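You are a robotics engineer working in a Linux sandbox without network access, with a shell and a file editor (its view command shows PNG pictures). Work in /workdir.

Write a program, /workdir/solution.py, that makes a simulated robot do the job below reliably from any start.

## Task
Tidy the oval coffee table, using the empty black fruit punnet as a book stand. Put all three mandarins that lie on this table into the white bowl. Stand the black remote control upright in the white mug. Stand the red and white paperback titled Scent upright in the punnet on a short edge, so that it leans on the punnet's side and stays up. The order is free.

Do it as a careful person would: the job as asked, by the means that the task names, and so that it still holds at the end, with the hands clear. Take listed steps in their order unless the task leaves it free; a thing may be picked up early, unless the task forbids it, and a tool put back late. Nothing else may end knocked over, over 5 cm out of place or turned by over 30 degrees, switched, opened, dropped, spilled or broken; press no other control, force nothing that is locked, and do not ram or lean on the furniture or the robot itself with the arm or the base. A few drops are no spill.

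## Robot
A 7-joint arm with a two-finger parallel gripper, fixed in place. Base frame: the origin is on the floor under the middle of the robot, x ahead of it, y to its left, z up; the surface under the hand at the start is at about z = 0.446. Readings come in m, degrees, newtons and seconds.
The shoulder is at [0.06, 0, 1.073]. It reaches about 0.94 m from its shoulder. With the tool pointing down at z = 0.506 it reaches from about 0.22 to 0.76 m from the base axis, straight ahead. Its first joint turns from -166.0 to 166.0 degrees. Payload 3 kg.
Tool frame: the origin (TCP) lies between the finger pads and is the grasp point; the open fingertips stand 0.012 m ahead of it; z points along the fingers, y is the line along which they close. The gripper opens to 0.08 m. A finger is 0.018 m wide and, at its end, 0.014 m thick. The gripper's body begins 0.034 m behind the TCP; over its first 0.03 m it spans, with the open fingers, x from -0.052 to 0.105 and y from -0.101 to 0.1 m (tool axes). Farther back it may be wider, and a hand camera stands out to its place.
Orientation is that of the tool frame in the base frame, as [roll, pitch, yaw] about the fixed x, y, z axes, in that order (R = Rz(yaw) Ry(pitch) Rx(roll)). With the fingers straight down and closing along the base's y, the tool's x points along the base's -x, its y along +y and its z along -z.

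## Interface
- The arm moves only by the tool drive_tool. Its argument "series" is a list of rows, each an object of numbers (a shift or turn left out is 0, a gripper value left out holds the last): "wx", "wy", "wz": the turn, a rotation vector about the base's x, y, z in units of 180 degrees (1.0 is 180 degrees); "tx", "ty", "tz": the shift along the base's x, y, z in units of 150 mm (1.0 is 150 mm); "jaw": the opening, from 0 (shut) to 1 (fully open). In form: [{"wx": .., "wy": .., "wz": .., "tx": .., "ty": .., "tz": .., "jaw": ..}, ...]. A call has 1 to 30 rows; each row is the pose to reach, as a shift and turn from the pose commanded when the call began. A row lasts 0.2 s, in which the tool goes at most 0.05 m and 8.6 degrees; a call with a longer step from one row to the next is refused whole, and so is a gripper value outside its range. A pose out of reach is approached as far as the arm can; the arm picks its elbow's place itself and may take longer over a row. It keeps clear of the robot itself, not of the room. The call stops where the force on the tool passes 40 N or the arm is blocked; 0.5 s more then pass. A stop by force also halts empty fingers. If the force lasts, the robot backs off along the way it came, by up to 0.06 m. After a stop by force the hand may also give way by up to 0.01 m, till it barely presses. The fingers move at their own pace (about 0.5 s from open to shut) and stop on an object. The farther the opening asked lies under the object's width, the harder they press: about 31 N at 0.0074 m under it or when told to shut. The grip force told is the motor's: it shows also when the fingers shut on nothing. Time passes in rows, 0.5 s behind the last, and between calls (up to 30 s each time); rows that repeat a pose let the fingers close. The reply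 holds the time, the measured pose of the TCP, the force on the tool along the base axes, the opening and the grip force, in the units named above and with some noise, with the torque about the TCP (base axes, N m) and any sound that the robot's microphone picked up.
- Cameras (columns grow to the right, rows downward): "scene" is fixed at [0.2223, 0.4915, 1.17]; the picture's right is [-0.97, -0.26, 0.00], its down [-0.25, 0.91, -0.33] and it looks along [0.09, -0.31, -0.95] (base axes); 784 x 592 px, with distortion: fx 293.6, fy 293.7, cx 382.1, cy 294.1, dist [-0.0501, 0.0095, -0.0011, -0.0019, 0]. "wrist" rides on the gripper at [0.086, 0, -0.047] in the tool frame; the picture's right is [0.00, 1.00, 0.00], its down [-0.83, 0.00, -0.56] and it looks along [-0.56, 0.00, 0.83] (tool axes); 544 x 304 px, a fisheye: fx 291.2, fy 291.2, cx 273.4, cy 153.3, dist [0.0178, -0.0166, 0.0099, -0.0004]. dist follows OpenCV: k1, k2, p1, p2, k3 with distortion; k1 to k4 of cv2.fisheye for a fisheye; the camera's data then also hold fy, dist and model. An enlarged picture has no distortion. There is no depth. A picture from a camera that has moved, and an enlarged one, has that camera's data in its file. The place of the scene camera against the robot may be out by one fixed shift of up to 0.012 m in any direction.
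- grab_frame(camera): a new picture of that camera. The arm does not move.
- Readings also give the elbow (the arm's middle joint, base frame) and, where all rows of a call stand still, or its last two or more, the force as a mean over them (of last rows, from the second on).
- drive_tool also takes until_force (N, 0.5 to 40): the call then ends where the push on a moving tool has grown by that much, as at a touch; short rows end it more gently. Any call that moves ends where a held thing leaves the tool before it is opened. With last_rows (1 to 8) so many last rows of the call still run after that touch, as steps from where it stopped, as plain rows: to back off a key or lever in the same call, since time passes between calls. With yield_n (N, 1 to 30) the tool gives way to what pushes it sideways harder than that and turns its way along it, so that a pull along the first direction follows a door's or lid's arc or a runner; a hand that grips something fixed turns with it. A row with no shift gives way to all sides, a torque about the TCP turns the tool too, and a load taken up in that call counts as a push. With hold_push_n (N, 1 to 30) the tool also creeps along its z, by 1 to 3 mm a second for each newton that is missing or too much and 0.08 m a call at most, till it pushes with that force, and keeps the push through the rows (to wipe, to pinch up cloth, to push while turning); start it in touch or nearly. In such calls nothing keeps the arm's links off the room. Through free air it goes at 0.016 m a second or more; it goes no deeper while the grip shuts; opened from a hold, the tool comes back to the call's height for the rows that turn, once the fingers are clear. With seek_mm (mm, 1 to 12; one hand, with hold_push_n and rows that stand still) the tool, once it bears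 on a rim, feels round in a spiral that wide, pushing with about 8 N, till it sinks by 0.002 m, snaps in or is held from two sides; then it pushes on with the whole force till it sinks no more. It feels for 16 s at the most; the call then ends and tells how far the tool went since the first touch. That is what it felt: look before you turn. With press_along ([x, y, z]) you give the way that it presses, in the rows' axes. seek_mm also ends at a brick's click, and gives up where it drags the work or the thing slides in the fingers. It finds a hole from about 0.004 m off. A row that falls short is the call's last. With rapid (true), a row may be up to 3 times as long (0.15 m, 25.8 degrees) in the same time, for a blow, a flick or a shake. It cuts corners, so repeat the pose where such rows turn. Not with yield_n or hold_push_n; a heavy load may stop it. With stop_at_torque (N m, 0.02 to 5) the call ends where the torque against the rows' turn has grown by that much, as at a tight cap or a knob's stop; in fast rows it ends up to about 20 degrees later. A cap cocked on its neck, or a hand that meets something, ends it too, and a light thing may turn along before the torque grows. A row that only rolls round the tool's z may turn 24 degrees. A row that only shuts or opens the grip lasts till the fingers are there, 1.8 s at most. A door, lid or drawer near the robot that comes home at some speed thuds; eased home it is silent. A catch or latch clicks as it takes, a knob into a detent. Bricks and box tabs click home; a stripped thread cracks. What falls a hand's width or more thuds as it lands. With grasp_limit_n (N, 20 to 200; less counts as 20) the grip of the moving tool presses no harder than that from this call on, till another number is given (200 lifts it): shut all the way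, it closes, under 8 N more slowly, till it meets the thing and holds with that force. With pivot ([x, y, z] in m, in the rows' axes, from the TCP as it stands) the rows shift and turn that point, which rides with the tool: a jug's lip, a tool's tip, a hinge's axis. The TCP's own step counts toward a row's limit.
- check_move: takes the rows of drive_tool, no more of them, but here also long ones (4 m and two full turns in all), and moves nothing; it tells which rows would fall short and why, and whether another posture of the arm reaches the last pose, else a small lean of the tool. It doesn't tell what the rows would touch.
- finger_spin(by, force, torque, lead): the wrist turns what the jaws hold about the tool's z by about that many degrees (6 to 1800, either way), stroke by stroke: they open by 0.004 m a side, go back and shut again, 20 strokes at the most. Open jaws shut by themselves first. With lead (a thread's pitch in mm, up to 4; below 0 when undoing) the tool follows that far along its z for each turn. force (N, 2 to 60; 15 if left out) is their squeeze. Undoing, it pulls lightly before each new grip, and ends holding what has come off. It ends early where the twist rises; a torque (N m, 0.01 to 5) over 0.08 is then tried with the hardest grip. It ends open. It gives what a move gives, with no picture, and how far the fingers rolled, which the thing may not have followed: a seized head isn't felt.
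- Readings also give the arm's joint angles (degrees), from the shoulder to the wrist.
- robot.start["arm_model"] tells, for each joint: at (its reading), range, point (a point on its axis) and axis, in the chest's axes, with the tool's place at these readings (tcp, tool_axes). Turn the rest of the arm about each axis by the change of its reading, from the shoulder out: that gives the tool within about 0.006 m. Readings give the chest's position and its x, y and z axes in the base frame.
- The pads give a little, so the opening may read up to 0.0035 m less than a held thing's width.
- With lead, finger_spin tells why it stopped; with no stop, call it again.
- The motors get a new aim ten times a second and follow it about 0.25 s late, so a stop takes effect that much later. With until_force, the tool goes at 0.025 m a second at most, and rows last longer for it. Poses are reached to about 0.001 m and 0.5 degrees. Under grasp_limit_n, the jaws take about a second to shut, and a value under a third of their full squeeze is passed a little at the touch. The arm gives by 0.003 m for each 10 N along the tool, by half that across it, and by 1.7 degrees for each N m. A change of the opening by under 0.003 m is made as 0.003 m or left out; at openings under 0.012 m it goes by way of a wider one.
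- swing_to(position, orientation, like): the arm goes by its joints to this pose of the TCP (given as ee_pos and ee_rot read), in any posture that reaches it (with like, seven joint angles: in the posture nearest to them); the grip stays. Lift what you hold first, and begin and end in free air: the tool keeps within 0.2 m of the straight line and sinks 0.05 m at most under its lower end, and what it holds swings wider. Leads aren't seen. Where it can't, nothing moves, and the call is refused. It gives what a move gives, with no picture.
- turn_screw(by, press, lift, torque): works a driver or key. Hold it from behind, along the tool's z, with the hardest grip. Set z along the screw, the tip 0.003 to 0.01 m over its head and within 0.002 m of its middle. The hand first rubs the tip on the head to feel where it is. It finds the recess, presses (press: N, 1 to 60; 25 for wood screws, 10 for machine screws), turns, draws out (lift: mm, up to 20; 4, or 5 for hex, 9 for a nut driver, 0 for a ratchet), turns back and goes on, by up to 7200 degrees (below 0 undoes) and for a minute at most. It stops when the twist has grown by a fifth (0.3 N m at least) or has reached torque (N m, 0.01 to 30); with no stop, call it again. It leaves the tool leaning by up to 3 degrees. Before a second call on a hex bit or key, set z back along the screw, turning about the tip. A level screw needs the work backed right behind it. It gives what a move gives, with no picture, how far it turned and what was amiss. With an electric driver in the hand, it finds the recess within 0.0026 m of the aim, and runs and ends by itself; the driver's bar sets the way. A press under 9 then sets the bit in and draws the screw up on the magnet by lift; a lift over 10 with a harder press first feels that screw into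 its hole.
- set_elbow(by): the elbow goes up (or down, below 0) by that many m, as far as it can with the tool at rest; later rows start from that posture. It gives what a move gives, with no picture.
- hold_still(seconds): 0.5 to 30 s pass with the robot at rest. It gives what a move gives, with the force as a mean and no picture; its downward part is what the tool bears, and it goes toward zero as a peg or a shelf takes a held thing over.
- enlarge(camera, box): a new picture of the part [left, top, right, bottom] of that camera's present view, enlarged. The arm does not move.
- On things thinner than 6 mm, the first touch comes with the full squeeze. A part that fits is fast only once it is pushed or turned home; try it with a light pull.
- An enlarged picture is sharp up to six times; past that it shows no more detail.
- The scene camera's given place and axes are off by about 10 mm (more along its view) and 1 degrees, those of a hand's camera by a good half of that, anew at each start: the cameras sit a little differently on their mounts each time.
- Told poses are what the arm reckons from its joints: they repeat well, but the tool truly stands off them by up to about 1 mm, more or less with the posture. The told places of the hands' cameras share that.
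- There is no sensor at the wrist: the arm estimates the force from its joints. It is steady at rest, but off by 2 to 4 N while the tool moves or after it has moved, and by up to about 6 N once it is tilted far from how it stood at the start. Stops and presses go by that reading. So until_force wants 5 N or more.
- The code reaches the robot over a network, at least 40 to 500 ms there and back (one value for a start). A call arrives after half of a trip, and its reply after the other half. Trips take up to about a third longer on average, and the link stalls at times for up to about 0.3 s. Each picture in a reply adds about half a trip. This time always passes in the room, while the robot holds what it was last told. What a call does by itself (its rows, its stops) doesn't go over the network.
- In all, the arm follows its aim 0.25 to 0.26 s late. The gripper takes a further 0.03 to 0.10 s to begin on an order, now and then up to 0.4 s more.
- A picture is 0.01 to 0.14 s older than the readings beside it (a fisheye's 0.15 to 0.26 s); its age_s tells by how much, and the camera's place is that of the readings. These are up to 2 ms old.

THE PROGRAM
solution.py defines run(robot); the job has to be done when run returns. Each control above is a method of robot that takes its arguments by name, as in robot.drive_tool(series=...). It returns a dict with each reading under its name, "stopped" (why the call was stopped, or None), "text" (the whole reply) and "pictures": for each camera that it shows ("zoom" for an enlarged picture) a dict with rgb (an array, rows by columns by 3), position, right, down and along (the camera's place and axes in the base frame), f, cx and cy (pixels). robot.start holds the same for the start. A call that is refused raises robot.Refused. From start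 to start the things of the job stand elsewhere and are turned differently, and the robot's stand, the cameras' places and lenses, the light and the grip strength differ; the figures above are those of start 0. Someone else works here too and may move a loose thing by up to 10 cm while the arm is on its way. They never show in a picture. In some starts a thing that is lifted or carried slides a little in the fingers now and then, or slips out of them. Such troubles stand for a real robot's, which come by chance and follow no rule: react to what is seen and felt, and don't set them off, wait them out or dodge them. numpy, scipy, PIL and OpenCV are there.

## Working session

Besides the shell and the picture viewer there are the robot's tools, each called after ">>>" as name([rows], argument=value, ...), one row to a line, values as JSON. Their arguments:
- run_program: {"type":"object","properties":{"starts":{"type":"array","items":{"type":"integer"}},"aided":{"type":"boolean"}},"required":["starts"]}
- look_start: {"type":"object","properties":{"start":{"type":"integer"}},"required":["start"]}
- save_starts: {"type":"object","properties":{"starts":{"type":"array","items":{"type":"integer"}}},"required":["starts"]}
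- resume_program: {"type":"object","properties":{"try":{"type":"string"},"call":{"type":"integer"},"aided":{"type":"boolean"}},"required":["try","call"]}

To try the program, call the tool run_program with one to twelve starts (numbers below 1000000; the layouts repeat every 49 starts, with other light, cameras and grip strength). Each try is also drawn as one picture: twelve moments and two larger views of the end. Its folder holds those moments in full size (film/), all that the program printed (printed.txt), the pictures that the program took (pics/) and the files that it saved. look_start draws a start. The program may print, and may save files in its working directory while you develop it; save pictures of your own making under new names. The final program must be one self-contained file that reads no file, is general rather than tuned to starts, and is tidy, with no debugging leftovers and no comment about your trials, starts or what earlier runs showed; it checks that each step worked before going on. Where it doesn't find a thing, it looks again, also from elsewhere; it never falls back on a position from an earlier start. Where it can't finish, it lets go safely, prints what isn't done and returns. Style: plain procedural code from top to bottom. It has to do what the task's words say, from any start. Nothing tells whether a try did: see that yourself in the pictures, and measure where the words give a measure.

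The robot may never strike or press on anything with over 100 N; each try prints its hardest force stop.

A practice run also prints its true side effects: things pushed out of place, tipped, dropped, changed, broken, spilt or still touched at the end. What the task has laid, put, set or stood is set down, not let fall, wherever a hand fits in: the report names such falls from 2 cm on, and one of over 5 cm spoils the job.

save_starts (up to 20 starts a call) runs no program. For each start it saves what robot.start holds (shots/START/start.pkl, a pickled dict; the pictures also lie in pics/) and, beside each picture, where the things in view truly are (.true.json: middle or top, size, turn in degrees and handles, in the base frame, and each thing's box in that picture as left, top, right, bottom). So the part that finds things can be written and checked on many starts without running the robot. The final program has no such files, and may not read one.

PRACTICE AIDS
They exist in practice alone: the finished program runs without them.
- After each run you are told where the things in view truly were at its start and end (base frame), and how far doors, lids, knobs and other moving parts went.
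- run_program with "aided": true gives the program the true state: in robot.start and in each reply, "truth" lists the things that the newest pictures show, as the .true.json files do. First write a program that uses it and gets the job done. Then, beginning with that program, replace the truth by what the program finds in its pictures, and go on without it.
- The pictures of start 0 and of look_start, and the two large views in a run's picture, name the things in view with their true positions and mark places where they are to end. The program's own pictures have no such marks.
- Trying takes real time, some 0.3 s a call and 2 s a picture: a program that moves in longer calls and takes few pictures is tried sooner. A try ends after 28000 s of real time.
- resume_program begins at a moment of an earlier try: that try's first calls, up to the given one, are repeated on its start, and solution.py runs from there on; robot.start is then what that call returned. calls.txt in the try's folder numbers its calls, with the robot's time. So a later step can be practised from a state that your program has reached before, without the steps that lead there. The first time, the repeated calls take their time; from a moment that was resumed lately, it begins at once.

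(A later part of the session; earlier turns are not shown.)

View /workdir/view/a.jpg

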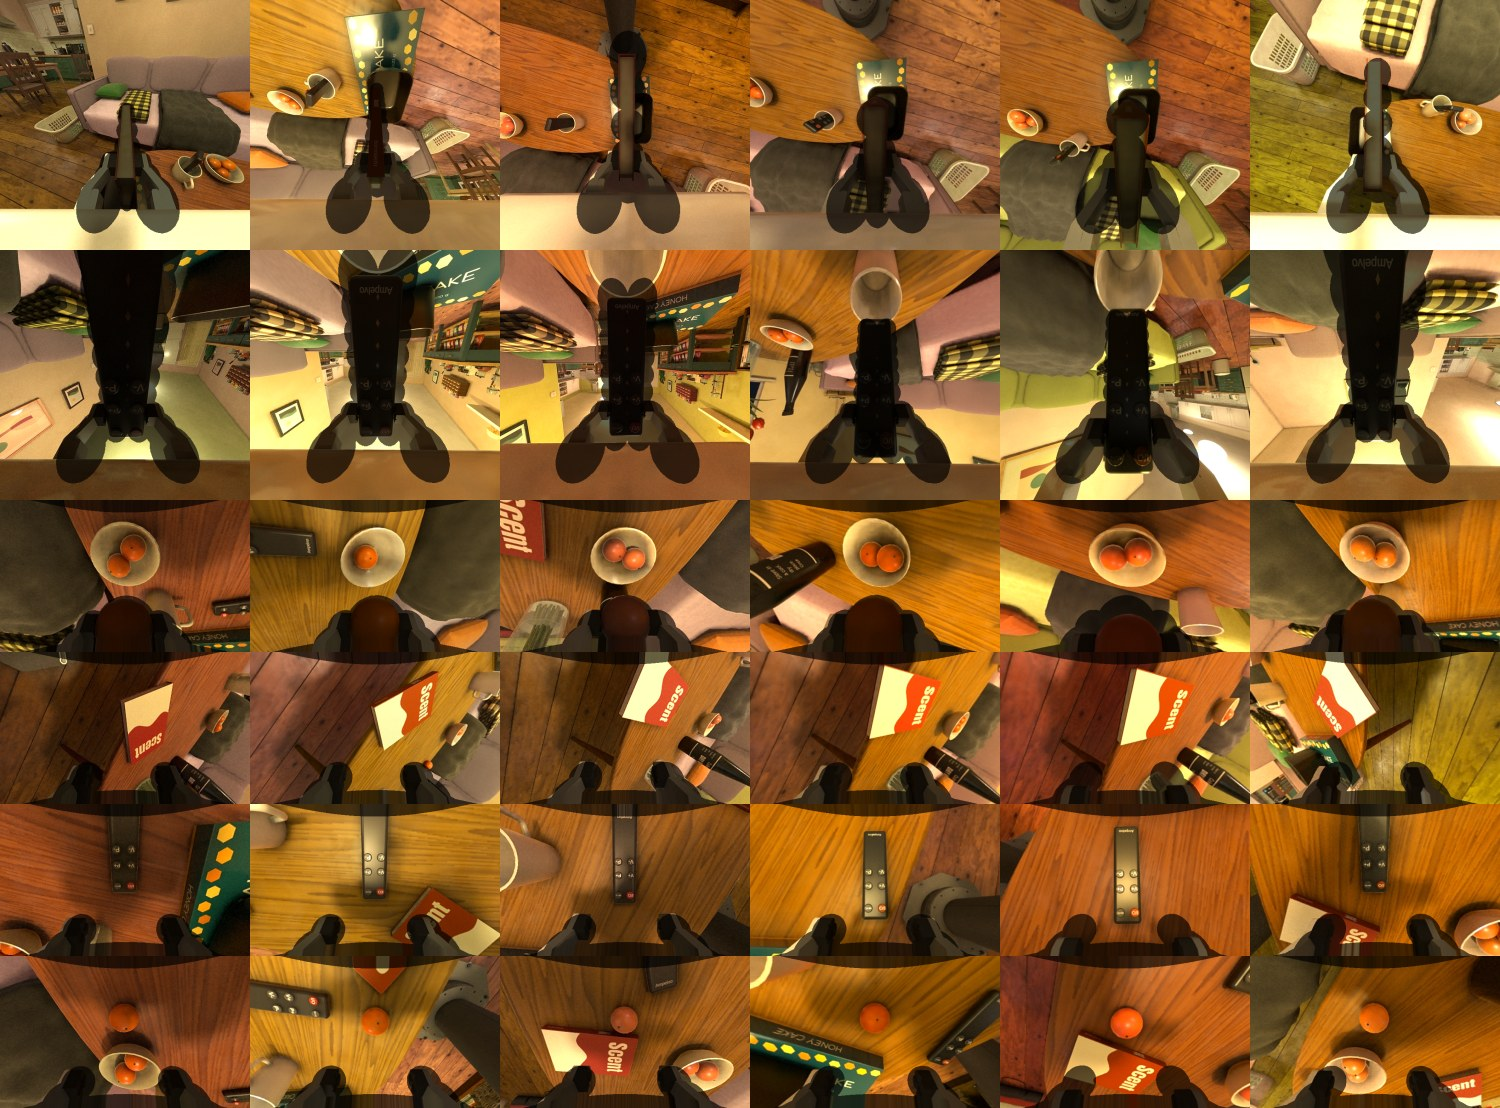

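```bash
cd /workdir; cat /tmp/dryall.txt; wc -l src/*.py dev/*.py; cat src/00_head.py src/10_arm.py src/20_plan.py
```

```text
    46 src/00_head.py
   118 src/10_arm.py
   150 src/20_plan.py
   110 src/30_move.py
   105 src/40_see.py
   624 src/60_handle.py
    41 src/70_run.py
    27 dev/aid.py
    77 dev/aidlook.py
    47 dev/cal.py
     9 dev/col.py
    39 dev/common.py
    10 dev/dat.py
    20 dev/dbg.py
    69 dev/dry.py
    14 dev/drybook.py
    25 dev/e1.py
    21 dev/e2.py
    55 dev/e3.py
    17 dev/e4.py
    32 dev/e5.py
    15 dev/keep.py
    36 dev/lib0.py
    15 dev/montage.py
     6 dev/see.py
    10 dev/show.py
   277 dev/t1.py
   292 dev/t2.py
   404 dev/t3.py
    19 dev/tab.py
    34 dev/tab2.py
    43 dev/tab3.py
    44 dev/tab4.py
    42 dev/tab5.py
     9 dev/tr.py
    20 dev/tw.py
    23 dev/wrap.py
  2945 total
from itertools import combinations, product

import cv2
import numpy as np
from scipy.optimize import least_squares
from scipy.sparse.csgraph import dijkstra
from scipy.spatial.transform import Rotation

UP = np.array([0.0, 0.0, 1.0])
ROUND = np.radians(np.arange(0, 360, 2.5))
BALL = np.array([(np.cos(2.4 * i) * np.sqrt(1 - z * z), np.sin(2.4 * i) * np.sqrt(1 - z * z), z)
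                 for i, z in enumerate(np.linspace(-1, 1, 400))])
LEVER = 0.3                 # m, weighs a turn against a shift
WIDEST = 0.08
LONGEST_SWING = 1.0
JOINT_MARGINS = [(4, -4), (4, -1.5), (4, -4), (28, -4), (8, -8), (4, -4), (6, -6)]     # degrees
LEAST_ROOM = 0.015
SEEDS = np.array([(0, 55, 0, 110, 0, 15, 0)] + [np.array(seed) * (side, 1, side, 1, side, 1, 1) for side in (-1, 1) for seed in
                  ((-15, 60, 20, 110, 80, 40, 0), (15, 60, -20, 110, 80, 40, 0), (-20, 70, 25, 110, 140, 40, 0))], float)
GUARD = 8                   # N, ends a careful move
TOUCH = 5.5                 # N, ends a move that feels for a surface

MANDARIN = 0.0215           # radius
BOWL_SEAT = (0.0, 0.017, 0.022, 0.031, 0.034), (0.026, 0.027, 0.033, 0.051, 0.059)      # a mandarin's middle: offset, height
BOWL_INSIDE = (0.005, 0.008, 0.021, 0.042, 0.056), (0.0, 0.028, 0.04, 0.0505, 0.054)    # height, radius
BOWL_RIM, MUG_RIM, PUNNET_RIM = 0.056, 0.092, 0.088
MUG_FLOOR, PUNNET_FLOOR, CAKE_BOX = 0.008, 0.004, 0.042
HALF = dict(remote=np.array([0.0825, 0.022, 0.0085]), book=np.array([0.0935, 0.064, 0.008]))
REMOTE_WIDTH = 2 * HALF["remote"][1]
BITE = 0.018                # how far inside the book's edges the fingers hold it
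BOOK_FOOT = 0.033           # from the punnet's middle line, where the book is let down
BOOK_SLIDE = 0.009          # from there its foot goes right up to the wall, for a flatter book slides down
BOOK_LEAN = np.radians(8.5)
BLOCKS = {                  # offset along the thing, half sides, rounding, bottom, top
    "mandarin": [(0, 0, 0, 0.022, 0, 0.043)],
    "bowl": [(0, 0, 0, 0.06, 0, BOWL_RIM)],
    "mug": [(0, 0, 0, 0.038, 0, MUG_RIM), (0.05, 0.013, 0, 0.007, 0, 0.082)],
    "remote": [(0, 0.0825, 0.022, 0, 0, 0.019)],
    "book": [(0, 0.0935, 0.064, 0, 0, 0.016)],
    "punnet": [(0, 0.0675, 0.0375, 0.025, 0, PUNNET_RIM)],
    "box": [(0, 0.148, 0.093, 0, 0, CAKE_BOX)],
    "bottle": [(0, 0, 0, 0.042, 0, 0.24), (0, 0, 0, 0.025, 0, 0.32)],
    "vase": [(0, 0, 0, 0.06, 0, 0.21)],
    "tulips": [(0, 0, 0, 0.11, 0.19, 0.26), (0, 0, 0, 0.165, 0.26, 0.435)],
    "upright remote": [(0, 0, 0, 0.058, MUG_RIM, 0.18)],
    "upright book": [(0, 0.07, 0.04, 0, 0, 0.195)]}


# ---------------------------------------------------------------- geometry

def unit(angle):
    """Level unit vectors at these headings."""
    return np.stack([np.cos(angle), np.sin(angle), np.zeros_like(angle, float)], -1)


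def heading(vector):
    return np.arctan2(vector[1], vector[0])


def wrap(angle):
    return (angle + np.pi) % (2 * np.pi) - np.pi


def turn(vector):
    return Rotation.from_rotvec(vector).as_matrix()


def turn_vector(matrix):
    return Rotation.from_matrix(matrix).as_rotvec()


def tool_axes(facing, tilt=0.0, toward=0.0):
    """Fingers down with the camera looking along `facing`, then swung by `tilt` to point `toward`."""
    return turn(-unit(toward + np.pi / 2) * tilt) @ turn(UP * facing) @ np.diag([-1.0, 1.0, -1.0])


def joined(pose, inner):
    """A pose given in the frame of another, told in the frame that this one is given in."""
    return pose[0] + pose[1] @ inner[0], pose[1] @ inner[1]


def raised(pose, by):
    return pose[0] + UP * by, pose[1]


def backed(pose, by):
    return pose[0] - pose[1][:, 2] * by, pose[1]


def swung(pose, hinge, vector):
    """The pose, turned about a line through the hinge."""
    return joined((hinge, turn(vector)), (pose[0] - hinge, pose[1]))


def between(a, b, share):
    """The pose at that share of the straight way from pose a to pose b."""
    return a[0] + (b[0] - a[0]) * share, turn(turn_vector(b[1] @ a[1].T) * share) @ a[1]


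def steps_along(poses, step, angle):
    """Poses along the legs between these, no farther apart than step and angle; the first is left out."""
    out = []
    for a, b in zip(poses, poses[1:]):
        count = max(np.linalg.norm(b[0] - a[0]) / step, np.linalg.norm(turn_vector(b[1] @ a[1].T)) / angle, 1)
        count = int(np.ceil(count - 1e-6))
        out += [between(a, b, (i + 1) / count) + tuple(b[2:]) for i in range(count)]
    return out


# ---------------------------------------------------------------- model of the arm

def build_arm(start):
    """The kinematic chain, with balls that cover the links, from the robot's own description."""
    told = start["arm_model"]
    chest, chest_axes = np.array(start["chest position"]), np.array(start["chest axes"])
    points = np.array(told["point"]) @ chest_axes + chest
    axes = np.array(told["axis"]) @ chest_axes
    axes /= np.linalg.norm(axes, axis=1, keepdims=True)
    elbow, wrist, flange = points[3], points[4], points[6]
    knuckle = flange + axes[6] * ((wrist - flange) @ axes[6])
    balls = [(3, elbow + axes[3] * side, 0.065) for side in (-0.05, 0.05)]
    balls += [(4, wrist - axes[4] * back, 0.062) for back in (0.0, 0.22, 0.3, 0.38)]
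    balls += [(4, wrist - axes[4] * back + axes[5] * side, radius) for back, side, radius in
              ((0.0, 0.07, 0.06), (0.08, 0.08, 0.04), (0.15, 0.06, 0.05))]
    balls += [(5, knuckle + axes[6] * ahead, 0.05) for ahead in (-0.04, 0.01, 0.06)]
    limits = np.radians(np.array(told["range"]) + JOINT_MARGINS)
    return dict(points=points, axes=axes, at=np.radians(told["at"]), range=limits,
                tcp=np.array(start["ee_pos"]), tool=Rotation.from_euler("xyz", start["ee_rot"], True).as_matrix(),
                balls=balls, shoulder=points[0])


def forward(arm, joints):
    """For rows of joint angles: TCP, tool axes, Jacobian and the motion (turn, shift) of every link."""
    count = len(joints)
    rot, shift = np.tile(np.eye(3), (count, 1, 1)), np.zeros((count, 3))
    links, axes, points = [], [], []
    for axis, point, angle in zip(arm["axes"], arm["points"], (joints - arm["at"]).T):
        axes.append(rot @ axis)
        points.append(rot @ point + shift)
        rot = rot @ turn(angle[:, None] * axis)
        shift = points[-1] - rot @ point
        links.append((rot, shift))
    tcp = rot @ arm["tcp"] + shift
    axes, points = np.stack(axes, 1), np.stack(points, 1)
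    jacobian = np.concatenate([np.cross(axes, tcp[:, None] - points), axes * LEVER], 2).transpose(0, 2, 1)
    return tcp, rot @ arm["tool"], jacobian, links


def inverse(arm, joints, place, axes, rounds):
    """Joint angles near the given ones that reach these poses, and the error that is left in each."""
    low, high = arm["range"].T
    for left in range(rounds, -1, -1):
        tcp, tool, jacobian, _ = forward(arm, joints)
        error = np.concatenate([place - tcp, turn_vector(axes @ tool.transpose(0, 2, 1)) * LEVER], 1)
        size = np.linalg.norm(error, axis=1)
        if not left or size.max() < 2e-4:
            return joints, size
        damping = (2e-5 + 0.05 * size ** 2)[:, None, None] * np.eye(6)
        for _ in range(2):      # the second pass leaves out the joints that the first drives against a limit
            across = jacobian.transpose(0, 2, 1)
            step = (across @ np.linalg.solve(jacobian @ across + damping, error[..., None]))[..., 0]
            jacobian = jacobian * ~((joints <= low) & (step < 0) | (joints >= high) & (step > 0))[:, None]
        step /= np.maximum(1, np.abs(step).max(1, keepdims=True) / 0.5)
        joints = np.clip(joints + step, low, high)


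# ---------------------------------------------------------------- clearance and planning

def block(place, low, high, radius=0.0, half=(0.0, 0.0), yaw=0.0):
    """An upright obstacle: a rectangle with these half sides, grown by the radius, between two heights."""
    return place[0], place[1], yaw, half[0], half[1], radius, low, high


STAND = [block((-0.022, 0.04), 0.69, 0.745, half=(0.19, 0.178)), block((0, 0), 0.0, 0.7, half=(0.085, 0.085)),
         block((-0.17, 0.165), 0.74, 2.0, 0.03), block((0.04, 0), 0.74, 1.15, 0.1)]
HAND = np.array([(x, y, z, 0.02) for x, z in ((0, -0.054), (-0.012, -0.078), (0.012, -0.078))
                 for y in np.linspace(-0.083, 0.083, 7)]
                + [(x, y, -0.042, 0.008) for x in (-0.014, 0.014) for y in np.linspace(-0.092, 0.092, 9)]
                + [(0.09, 0, -0.058, 0.025), (0.06, 0, -0.085, 0.015), (-0.04, 0, -0.066, 0.013),
                   (-0.06, 0, -0.125, 0.045), (0, 0, -0.125, 0.046)])
NOTHING = np.zeros((0, 4))


def hand_balls(opening, load=NOTHING):
    """Balls (x, y, z, radius in the tool frame) that cover the hand, its fingers and what they hold."""
    fingers = [(0, side * (opening / 2 + out), z, radius) for side in (-1, 1)
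               for out, z, radius in ((0.006, 0.004, 0.009), (0.009, -0.012, 0.011), (0.014, -0.027, 0.013))]
    return np.vstack([HAND, fingers, load])


def lowest_tip(pose, opening):
    """The height of the fingertips' lowest corner."""
    return pose[0][2] + pose[1][2, 2] * 0.012 - np.abs(pose[1][2, :2]) @ (0.009, opening / 2 + 0.014)


def beyond_edge(table, points):
    """How far these points lie outside the table's outline, seen from above."""
    local = (points[..., :2] - table["place"][:2]) @ turn(UP * table["yaw"])[:2, :2] / table["half"]
    size = np.linalg.norm(local, axis=-1) + 1e-9
    edge = np.interp(np.arctan2(local[..., 1], local[..., 0]), ROUND, table["bulge"], period=2 * np.pi)
    return (size - edge) * size / (np.linalg.norm(local / table["half"], axis=-1) + 1e-9)


def edge_points(table):
    """Points on the table's outline, and the outward heading at each."""
    points = (unit(ROUND) * np.append(table["half"], 0) * table["bulge"][:, None]) @ turn(UP * table["yaw"]).T
    return table["place"] + points, heading((np.roll(points, -2, 0) - np.roll(points, 2, 0)).T) - np.pi / 2


def obstacles(job, *but):
    """Blocks for all that stands on the table, but for the named things."""
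    return [block(place + unit(yaw) * ahead, place[2] + low, place[2] + high, radius, half, yaw)
            for name, (place, yaw) in job["things"].items() if name not in but
            for ahead, *half, radius, low, high in BLOCKS[name.rstrip(" 0123456789")]]


def gaps(points, radii, blocks, table=None):
    """The least gap between each row of balls and the blocks and table."""
    pairs = [(beyond_edge(table, points), points[..., 2] - table["place"][2])] if table else []
    for x, y, yaw, half_x, half_y, radius, low, high in blocks:
        over = np.abs((points[..., :2] - (x, y)) @ turn(UP * yaw)[:2, :2]) - (half_x, half_y)
        level = np.hypot(*np.moveaxis(np.maximum(over, 0), -1, 0)) + np.minimum(over.max(-1), 0) - radius
        pairs.append((level, np.maximum(low - points[..., 2], points[..., 2] - high)))
    least = np.ones(points.shape[:-2])
    for level, height in pairs:
        gap = np.hypot(np.maximum(level, 0), np.maximum(height, 0)) + np.minimum(np.maximum(level, height), 0)
        least = np.minimum(least, (gap - radii).min(-1))
    return least


def carried(place, axes, balls):
    return place[..., None, :] + balls[:, :3] @ np.swapaxes(axes, -1, -2)


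def arm_gap(arm, joints, blocks, table):
    """The least gap between the arm's links and the room, the stand or the hand."""
    tcp, tool, _, links = forward(arm, joints)
    points = np.stack([links[link][0] @ place + links[link][1] for link, place, _ in arm["balls"]], 1)
    radii = np.array([radius for _, _, radius in arm["balls"]])
    forearm = np.array([link == 4 for link, _, _ in arm["balls"]])
    hand = carried(tcp, tool, HAND[[0, 6, 14, 20, -5, -2]])
    folded = np.linalg.norm(hand[:, :, None] - points[:, None, forearm], axis=-1) - radii[forearm]
    return np.minimum(np.minimum(gaps(points, radii, blocks + STAND, table), folded.min((1, 2))),
                      gaps(carried(tcp, tool, HAND), HAND[:, 3], STAND))


def joint_slack(arm, joints):
    """How far the tightest joint is from its limit."""
    return np.minimum(joints - arm["range"][:, 0], arm["range"][:, 1] - joints).min(-1)


def postures(arm, place, axes):
    """Postures for each pose, one for each seed: joints, the error that is left, and the pose's number."""
    owner = np.repeat(np.arange(len(place)), len(SEEDS))
    joints = np.tile(np.radians(SEEDS), (len(place), 1))
    place, axes = place[owner], axes[owner]
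    joints[:, 0] += np.arctan2(*(place - 0.15 * axes[:, :, 2] - arm["shoulder"]).T[[1, 0]])
    loose = dict(arm, range=np.vstack([arm["range"][:6], (-9, 9)]))
    middle, half = arm["range"].mean(1), np.ptp(arm["range"], axis=1) / 2
    joints[:, 6] += turn_vector(forward(arm, joints)[1].transpose(0, 2, 1) @ axes)[:, 2]
    for _ in range(5):
        joints = inverse(loose, joints, place, axes, 3)[0]
        joints[:, 6] = middle[6] + wrap(joints[:, 6] - middle[6])
        tight = np.maximum(np.abs(joints - middle) - half + 0.4, 0)
        joints = joints - np.sign(joints - middle) * tight * 0.8
    return inverse(arm, joints, place, axes, 25) + (owner,)


def choose(job, options, balls, blocks, tightest=0.004, from_here=False):
    """The best of several straight-legged ways for the tool, each given as (cost, poses, note).

    The ways have equally many poses. The result holds the note, the poses and the posture at each
    pose; it is None if no way is in reach and clear."""
    if not options:
        return None
    cost = np.array([option[0] for option in options], float)
    place = np.array([[pose[0] for pose in option[1]] for option in options])
    axes = np.array([[pose[1] for pose in option[1]] for option in options])
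    gap = np.minimum(gaps(carried(place, axes, balls), balls[:, 3], blocks),
                     gaps(carried(place, axes, HAND), HAND[:, 3], [], job["table"])).min(1)
    cost += 60 * np.maximum(0.025 - gap, 0)
    for missed in job["missed"]:
        cost += np.exp(-25 * np.linalg.norm(place - missed[0], axis=2) - 2 * np.linalg.norm(axes - missed[1], axis=(2, 3))).max(1)
    order = [i for i in np.argsort(cost) if gap[i] > tightest]
    best = None
    for first in range(0, len(order), 150):
        some = np.array(order[first:first + 150])
        if best and best["cost"] < cost[some[0]] + 0.5:
            break
        if from_here:
            owner = np.arange(len(some))
            joints, error = inverse(job["arm"], np.tile(job["joints"], (len(some), 1)), place[some, 0], axes[some, 0], 10)
        else:
            joints, error, owner = postures(job["arm"], place[some, 0], axes[some, 0])
        owner, track = some[owner], joints[:, None]
        slack, room = np.full(len(owner), 9.0), np.full(len(owner), 9.0)
        for k in range(place.shape[1]):
            if k and len(owner):
                joints, error = inverse(job["arm"], track[:, -1], place[owner, k], axes[owner, k], 10)
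                error += np.abs(joints - track[:, -1]).max(1) > 0.9
                track = np.concatenate([track, joints[:, None]], 1)
            if len(owner):
                slack = np.minimum(slack, joint_slack(job["arm"], joints))
                room = np.minimum(room, arm_gap(job["arm"], joints, blocks, job["table"]))
                keep = (error < 0.001) & (room > LEAST_ROOM)
                owner, track, slack, room = owner[keep], track[keep], slack[keep], room[keep]
        if len(owner):
            total = (cost[owner] + 5 * np.maximum(0.2 - slack, 0) + 25 * np.maximum(0.06 - room, 0)
                     + 0.12 * np.linalg.norm(track[:, 0] - job["joints"], axis=1))
            i = np.argmin(total)
            if not best or total[i] < best["cost"]:
                best = dict(cost=total[i], poses=options[owner[i]][1], note=options[owner[i]][2], joints=track[i],
                            slack=slack[i], room=room[i], gap=gap[owner[i]])
    return best
```

```bash
cd /workdir; cat src/30_move.py src/40_see.py src/70_run.py dev/aidlook.py
```

```text
# ---------------------------------------------------------------- moving

def note_reply(job, reply, aim=None):
    """Keep the readings, and the pose that the next rows will count from. True if the tool got to its aim."""
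    job["reply"] = reply
    job["joints"] = np.radians(reply["joint angles"])
    job["pose"] = np.array(reply["ee_pos"]), Rotation.from_euler("xyz", reply["ee_rot"], True).as_matrix()
    job["opening"] = reply["opening"]
    arrived = aim and not reply["stopped"] and np.linalg.norm(aim[0] - job["pose"][0]) < 0.008
    job["aim"] = aim[:2] if arrived else job["pose"]
    return arrived


def drive(job, poses, speed=0.15, **options):
    """Move the tool straight through these poses (place, axes and maybe an opening). False if it ends short."""
    steps = steps_along([job["aim"]] + list(poses), speed * 0.2, min(np.radians(8), speed))
    for first in range(0, len(steps), 30):
        rows = []
        for step in steps[first:first + 30]:
            shift = (step[0] - job["aim"][0]) / 0.15
            swing = turn_vector(step[1] @ job["aim"][1].T) / np.pi
            rows.append(dict(zip(("tx", "ty", "tz", "wx", "wy", "wz", "jaw"),
                                 map(float, [*shift, *swing, *np.clip(np.array(step[2:]) / WIDEST, 0, 1)]))))
        if not note_reply(job, job["robot"].drive_tool(series=rows, **options), step):
            job["missed"].append(step[:2])
            return False
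    return True


def set_jaws(job, opening, force=None):
    limit = dict(grasp_limit_n=force) if force else {}
    row = dict(jaw=float(np.clip(opening / WIDEST, 0, 1)))
    note_reply(job, job["robot"].drive_tool(series=[row, row], **limit), job["aim"])


def posture_gap(job, joints, balls, blocks):
    tcp, tool = forward(job["arm"], joints)[:2]
    hand = gaps(carried(tcp, tool, balls), balls[:, 3], blocks + STAND, job["table"])
    return np.minimum(hand, arm_gap(job["arm"], joints, blocks, job["table"]) + 0.01), tcp


def find_way(job, goal, balls, blocks, least_gap, samples):
    """Postures that lead from the present one to the goal, with a gap all along the straight swings between."""
    arm, ends = job["arm"], np.array([job["joints"], goal])
    end_gap, end_place = posture_gap(job, ends, balls, blocks)
    chance = np.random.default_rng(int(job["reply"]["time"]))
    higher = nodes = np.vstack([ends, ends.mean(0)])
    for _ in range(6):
        tcp, tool = forward(arm, higher)[:2]
        inward = (arm["shoulder"] - tcp) * np.maximum(np.linalg.norm(arm["shoulder"] - tcp, axis=1) - 0.75, 0)[:, None]
        higher = inverse(arm, higher, tcp + UP * 0.06 + 0.3 * inward, tool, 5)[0]
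        nodes = np.vstack([nodes, higher])
    mixed = nodes[chance.integers(len(nodes), size=(2, samples))]
    mixed = mixed[0] + chance.random((samples, 7)) * (mixed[1] - mixed[0]) + chance.normal(0, 0.2, (samples, 7))
    nodes = np.vstack([nodes, mixed])
    gap, place = posture_gap(job, nodes, balls, blocks)
    keep = (np.arange(len(nodes)) < 2) | (gap > 0.02) & (joint_slack(arm, nodes) > 0)
    nodes, place = nodes[keep], place[keep]
    length = np.linalg.norm((nodes[:, None] - nodes) * (1, 1, 1, 1, 0.5, 0.5, 0.3), axis=2)
    length += 3 * np.linalg.norm(place[:, None] - place, axis=2) + 0.1
    passed = set()
    for _ in range(4 * samples):
        before = dijkstra(length, indices=0, return_predecessors=True)[1]
        if before[1] < 0:
            return None
        way = [1]
        while way[0]:
            way.insert(0, before[way[0]])
        for a, b in zip(way, way[1:]):
            if (a, b) not in passed:
                count = int(np.abs(nodes[a] - nodes[b]).max() / 0.04) + 3
                gap, tcp = posture_gap(job, np.linspace(nodes[a], nodes[b], count), balls, blocks)
                allowed = end_gap - 0.004 + 0.12 * np.linalg.norm(tcp[:, None] - end_place, axis=2)
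                if (gap < np.minimum(allowed.min(1), least_gap)).any():
                    length[a, b] = length[b, a] = 0
                    break
                passed.add((a, b))
        else:
            return nodes[way]
    return None


def travel(job, goal, blocks, load=NOTHING):
    """Swing the arm through free air to this posture. False if there is no way or it was stopped."""
    balls = hand_balls(job["opening"], load)
    for _ in range(3):
        for least_gap, samples in ((0.035, 90), (0.022, 200)):
            way = find_way(job, goal, balls, blocks, least_gap, samples)
            if way is not None:
                break
        else:
            return False
        stops = [joints for a, b in zip(way, way[1:])
                 for joints in np.linspace(a, b, int(np.abs(b - a).max() / LONGEST_SWING) + 2)[1:]]
        for joints, place, axes in zip(stops, *forward(job["arm"], np.array(stops))[:2]):
            try:
                reply = job["robot"].swing_to(position=place.tolist(), like=np.degrees(joints).tolist(),
                                              orientation=Rotation.from_matrix(axes).as_euler("xyz", True).tolist())
            except job["robot"].Refused as refusal:
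                print("A swing was refused:", refusal)
                return False
            if not note_reply(job, reply, (place, axes)):
                return False
            if np.abs(job["joints"] - joints).max() > 0.3:
                break
        else:
            return True
    return False


# ---------------------------------------------------------------- pictures

def make_view(job, picture, balls):
    """A picture without distortion, as log colours and a fourth channel that is 0 where these balls hide the room."""
    place, tool = job["pose"]
    axes = np.array([picture["right"], picture["down"], picture["along"]]).T
    lens = np.array([[picture["f"], 0, picture["cx"]], [0, picture.get("fy", picture["f"]), picture["cy"]], [0, 0, 1]])
    image = np.log(np.asarray(picture["rgb"], np.float32) + 16)
    image = np.dstack([image, np.ones(image.shape[:2], np.float32)])
    if picture.get("model") == "fisheye":
        size = np.array(image.shape[1::-1]) + 240
        bent, lens = lens, np.column_stack([lens[:, :2], (*size / 2, 1)])
        maps = cv2.fisheye.initUndistortRectifyMap(bent, np.array(picture["dist"]), np.eye(3), lens, size.tolist(), cv2.CV_32FC1)
        image = np.dstack([cv2.remap(image[..., :3], *maps, cv2.INTER_CUBIC, borderMode=cv2.BORDER_REPLICATE),
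                           cv2.remap(image[..., 3], *maps, cv2.INTER_NEAREST)])
    view = dict(image=image, lens=lens, pose=job["pose"], mount=((picture["position"] - place) @ tool, tool.T @ axes))
    for ball in balls:
        hide(job, view, carried(place, tool, ball[:3] + BALL * (ball[3] + 0.004)))
    return view


def camera(job, view):
    """The true pose of the view's camera."""
    slip = job["camera slip"]
    return joined(view["pose"], (view["mount"][0] + slip[:3], turn(slip[3:]) @ view["mount"][1]))


def pixels(job, view, points):
    eye, axes = camera(job, view)
    rays = np.float32(points - eye) @ np.float32(axes @ view["lens"].T)
    return rays[..., :2] / np.maximum(rays[..., 2:], 0.002)


def hide(job, view, points):
    outline = cv2.convexHull(np.int32(np.round(pixels(job, view, points))))
    view["image"][..., 3] = cv2.fillConvexPoly(view["image"][..., 3].copy(), outline, 0)


def colours(job, view, points):
    """The view's colours at rows of points, and whether it sees them."""
    found = cv2.remap(view["image"], pixels(job, view, points), None, cv2.INTER_LINEAR)
    return found[..., :3], found[..., 3] > 0.999


def blur(image, width):
    return cv2.GaussianBlur(np.float32(image), (0, 0), width)


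def level_grid(middle, yaw, half, step):
    along, across = (np.arange(-size, size, step) for size in half)
    return middle + along[None, :, None] * unit(yaw) + across[:, None, None] * unit(yaw + np.pi / 2)


def calibrate(job, views):
    """Find how the hand camera truly sits on its mount, from points that several views share."""
    marks = []
    for view in views:
        grey = view["image"][..., :3].mean(2)
        grey = np.uint8(128 + 120 * np.tanh(4 * (grey - blur(grey, 10))))
        finder = cv2.SIFT_create(2500, contrastThreshold=0.02, enable_precise_upscale=True)
        spots, looks = finder.detectAndCompute(grey, cv2.erode(np.uint8(view["image"][..., 3]), np.ones((11, 11))))
        rays = np.array([(*spot.pt, 1) for spot in spots]) @ (view["mount"][1] @ np.linalg.inv(view["lens"])).T
        marks.append((rays / np.linalg.norm(rays, axis=1, keepdims=True), looks))
    pairs = [((i, *marks[i][0][best.queryIdx]), (j, *marks[j][0][best.trainIdx])) for i, j in combinations(range(len(views)), 2)
             for best, second in cv2.BFMatcher().knnMatch(marks[i][1], marks[j][1], k=2) if best.distance < 0.75 * second.distance]
    number, rays = np.int32(pairs)[..., 0].T, np.transpose(pairs, (1, 0, 2))[..., 1:]
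    tools = np.array([view["pose"][1] for view in views])[number]
    eyes = np.array([joined(view["pose"], view["mount"])[0] for view in views])[number]

    def misses(slip):
        """By what angle each pair of rays misses each other, and how far ahead."""
        first, second = np.einsum("...ij,...j->...i", tools, rays @ turn(slip[3:]).T)
        base, normal = np.diff(eyes + tools @ slip[:3], axis=0)[0], np.cross(first, second)
        square = (normal ** 2).sum(1) + 1e-12
        ahead = (np.cross(base, (second, first)) * normal).sum(2) / square
        return (base * normal).sum(1) / np.sqrt(square) / np.hypot(*ahead), ahead.min(0)

    slip = np.zeros(6)
    angle, ahead = misses(slip)
    sound = (np.abs(angle) < 0.03) & (ahead > 0.15) & (ahead < 2)
    for scale in (0.005, 0.001):
        slip = least_squares(lambda slip: np.append(misses(slip)[0][sound], 0.07 * slip), slip, loss="cauchy", f_scale=scale).x
    job["camera slip"] = slip


# ---------------------------------------------------------------- finding the table

def agreement(job, views, grid):
    """How well the views agree on the fine pattern at each point of a grid, and how many pairs of them see it."""
    patterns, count = [], 0
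    for view in views:
        colour, seen = colours(job, view, grid)
        seen = cv2.erode(np.uint8(seen), np.ones((7, 7)))
        fine = blur(colour.mean(2), 0.6) - blur(colour.mean(2), 2)
        patterns.append(fine / np.sqrt(blur(fine ** 2, 3) + 1e-5) * seen)
        count = count + np.float32(seen)
    return np.sum(patterns, 0) ** 2 - np.square(patterns).sum(0), count * (count - 1)


def level_height(job, views, grid, reach, step):
    """The height near the grid's at which the views agree best."""
    shifts = np.arange(-reach, reach + step / 2, step)
    return grid[0, 0, 2] + shifts[np.argmax([agreement(job, views, grid + UP * shift)[0].sum() for shift in shifts])]


# ---------------------------------------------------------------- the job

def next_steps(job):
    """What is still to do, as steps with the name of the thing that each moves, in the order to try them."""
    things, loose = job["things"], loose_mandarins(job)
    loose.sort(key=lambda name: np.linalg.norm(things[name][0] - things["bowl"][0]))
    steps = [(mandarin_to_bowl, name) for name in loose]
    if loose and bowl_too_far(job):
        steps.insert(len(steps) if placed_mandarins(job) else 0, (pull_bowl, "bowl"))
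    for name in loose:
        if not choose(job, mandarin_ways(job, name, None), hand_balls(0.066), obstacles(job, name)):
            steps += [(hook_mandarin, name)] + [(rake_mandarin, name)] * ("remote" in things)
    if not loose and np.linalg.norm(things["bowl"][0] - job["bowl home"]) > 0.036:
        steps.append((return_bowl, "bowl"))
    flat = [(step, name) for step, name in ((remote_to_mug, "remote"), (book_to_punnet, "book")) if name in things]
    return steps + (flat[::-1] if loose else flat)


def run(robot):
    job = dict(robot=robot, arm=build_arm(robot.start), things={}, missed=[])
    note_reply(job, robot.start)
    first_survey(job)
    job["bowl home"], tried = job["things"]["bowl"][0], []
    for _ in range(20):
        steps = [(sum(step == old and np.linalg.norm(job["things"][name][0] - place) < 0.02 for old, place in tried), step, name)
                 for step, name in next_steps(job)]
        before = job["reply"]
        for count, step, name in sorted(steps, key=lambda entry: entry[0] // 2):
            if count < 4:
                print("STEP", step.__name__, name, job["reply"]["time"])
                place = job["things"][name][0]
                step(job, name)
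                if job["reply"] is not before:
                    tried.append((step, place))
                    break
        else:
            break
        survey(job)
    print("LEFT", [step[0].__name__ for step in next_steps(job)], loose_mandarins(job), job["things"]["bowl"][0] - job["bowl home"])


import pickle
np.set_printoptions(precision=3,suppress=True,linewidth=170)
OUTLINE=np.array([1.0, 1.0, 1.0, 1.0, 1.0, 1.0, 1.0, 1.0, 1.0, 1.0, 0.999, 0.998, 0.997, 0.996, 0.996, 0.997, 0.997, 0.997, 0.997, 0.998, 0.999, 1.001, 1.003, 1.006, 1.008, 1.009, 1.007, 1.004, 1.0, 0.996, 0.993, 0.991, 0.99, 0.989, 0.989, 0.988, 0.987, 0.986, 0.985, 0.983, 0.98, 0.978, 0.977, 0.977, 0.976, 0.976, 0.976, 0.975, 0.975, 0.976, 0.976, 0.977, 0.977, 0.978, 0.979, 0.981, 0.984, 0.988, 0.993, 0.997, 0.999, 1.0, 1.0, 1.0, 1.0, 1.0, 1.0, 1.0, 1.0, 1.0, 1.0, 1.0, 1.0, 1.0, 1.0, 1.0, 1.0, 1.0, 1.0, 1.0, 1.0, 1.001, 1.003, 1.009, 1.021, 1.036, 1.047, 1.05, 1.048, 1.043, 1.038, 1.033, 1.029, 1.026, 1.024, 1.02, 1.016, 1.009, 1.002, 0.995, 0.989, 0.982, 0.976, 0.971, 0.968, 0.967, 0.968, 0.97, 0.973, 0.977, 0.981, 0.985, 0.99, 0.994, 0.998, 1.003, 1.007, 1.012, 1.017, 1.022, 1.027, 1.032, 1.037, 1.042, 1.046, 1.049, 1.051, 1.052, 1.051, 1.049, 1.046, 1.043, 1.039, 1.036, 1.034, 1.031, 1.027, 1.02, 1.011, 1.005, 1.001, 1.0, 1.0, 1.0])
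LOG=[]
def view_pose(target,distance,facing,lean):
    axes=tool_axes(facing,lean-np.radians(34),facing); along=unit(facing)*np.sin(lean)-UP*np.cos(lean)
    return target-along*distance-axes@np.array([0.086,0,-0.047]),axes
def shot(job,tag,load=NOTHING):
    note_reply(job,job['robot'].hold_still(seconds=0.5),job['aim'])
    r=job['robot'].enlarge(camera='wrist',box=[0,0,544,304]) if len(load)>1 else job['robot'].grab_frame(camera='wrist')
    T=[x for x in r['truth'] if 'button' not in x['name']]
    LOG.append(dict(tag=tag,pic=list(r['pictures'].values())[-1],pose=job['pose'],opening=job['opening'],truth=T,load=load,time=job['reply']['time'],things=dict(job['things'])))
    if type(job['robot']).__name__!='Dry': pickle.dump([{k:v for k,v in e.items() if k not in('pic','scene')} for e in LOG],open('log.pkl','wb'))
    return T
def set_things(job,T):
    th=job['things']; z=job['table']['place'][2]
    for x in T:
        n=x['name']; c=np.array(x['centre']); y=np.radians(x['yaw']); foot=np.array([c[0],c[1],z])
        if n=='rice bowl': th['bowl']=foot,y
        if n=='mug': th['mug']=foot-unit(y)*0.0155,y
        if n=='fruit punnet': th['punnet']=foot+UP*CAKE_BOX,y
        if n=='television remote' and job.get('held')!='remote':
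            th.pop('remote',0); th.pop('upright remote',0)
            if x['tilt']<20 or x['tilt']>160: th['remote']=foot,y+np.pi/2
            else: th['upright remote']=th['mug'] if 'mug' in th else (foot,0)
        if n=='paperback' and job.get('held')!='book':
            th.pop('book',0); th.pop('upright book',0)
            if x['tilt']<20 or x['tilt']>160: th['book']=foot,y+np.pi
            else: th['upright book']=foot+UP*CAKE_BOX,th['punnet'][1]
def first_survey(job):
    T=[x for x in job['robot'].start['truth'] if 'yaw' in x]; p=[x for x in T if x['name']=='fruit punnet'][0]; c=np.array(p['centre']); z=c[2]-0.086; a=np.radians(p['yaw']+71)
    f=lambda u,v: np.array([c[0],c[1],z])+unit(a)*u+unit(a+np.pi/2)*v
    real=dict(place=f(0.495,0.038),yaw=a+0.08,half=np.array([0.585,0.29]),bulge=OUTLINE); S=job['arm']['shoulder']
    LOG.append(dict(tag='start',pic=job['robot'].start['pictures']['wrist'],scene=job['robot'].start['pictures']['scene'],table=real,truth=T,pose=job['pose'],opening=job['opening'],load=NOTHING,time=0))
    drive(job,[raised(job['aim'],0.98-job['pose'][0][2])],0.2); az=outward(job,job['pose'][0])
    job['table']=dict(place=UP*0.9,yaw=0,half=np.array([2.,2.]),bulge=OUTLINE)
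    for d,fc in ((-30,0),(-10,-60),(10,60),(30,0)):
        b=choose(job,[(0,[view_pose(np.array([S[0],S[1],0.45])+unit(az+np.radians(d))*0.56,0.63,az+np.radians(d+fc),np.radians(15))],0)],hand_balls(0.08),[])
        if b and travel(job,b['joints'][0],[]): shot(job,'rough')
    job['far']=real
    overview(job,(0.38,0.12,-0.14,-0.4),'first')
    job['table']=real
    job['things'].update(box=(f(0.021,-0.031),np.radians(p['yaw']+4)),bottle=(f(0.68,0.175),0),vase=(f(0.82,0.02),0),tulips=(f(0.83,0.045),0))
    set_things(job,T); update(job,T)
def overview(job,us,tag):
    t=job['far']; T={}
    for u in us:
        target=t['place']+unit(t['yaw'])*u+unit(t['yaw']+np.pi/2)*0.04
        b=choose(job,[(k,[view_pose(target,0.62,t['yaw']+np.pi/2,np.radians(8+8*k))],0) for k in range(3)],hand_balls(0.08),obstacles(job),0.03)
        if b and travel(job,b['joints'][0],obstacles(job)): T.update({(x['name'],tuple(np.round(x['centre'],2))):x for x in shot(job,tag)})
        else: print('  no overview',u,bool(b))
    return list(T.values())
def update(job,T):
    th=job['things']
    for n in [n for n in th if n.startswith('mandarin')]: del th[n]
    for i,x in enumerate([x for x in T if x['name']=='mandarin']): th['mandarin %d'%i]=np.array(x['centre'])-UP*0.0205,0.0
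def survey(job):
    if abs(job['opening']-0.08)>0.002: set_jaws(job,0.08)
    us=(0.1,-0.25) if (job['pose'][0]-job['table']['place'])@unit(job['table']['yaw'])>-0.07 else (-0.25,0.1)
    T=overview(job,us,'over'); set_things(job,T); update(job,T); th=job['things']; z=job['table']['place'][2]
    print('   state',{n[-1]:((th[n][0]-th['bowl'][0]+UP*0.0205)*1000).round().astype(int).tolist() for n in th if n.startswith('mand')},[(x['name'][-6:],x['centre'][:2],x['yaw'],x['tilt']) for x in T if x['name'] in('television remote','paperback','rice bowl')])
def look_at(job,name,load=NOTHING):
    T=shot(job,name,load); th=job['things']
    if name.startswith('mandarin'):
        M=[np.array(x['centre'])-UP*0.0205 for x in T if x['name']=='mandarin']
        if not M: return False
        th[name]=min(M,key=lambda p:np.linalg.norm(p-th[name][0])),0.0; return True
    full=dict(bowl='rice bowl',mug='mug',remote='television remote',book='paperback',punnet='fruit punnet')[name]
    if load is not NOTHING:
        for x in T:
            q=(np.array(x['centre'])-job['pose'][0])@job['pose'][1]
            if x['name'] in('mandarin','television remote','paperback') and np.linalg.norm(q)<0.1: print('   in hand',x['name'],(q*1000).round(),x['tilt'],x['foot_top_z'],job['opening'])
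    X=[x for x in T if x['name']==full]; set_things(job,X)
    if not X: print('  not in view',name)
    return name in th
```

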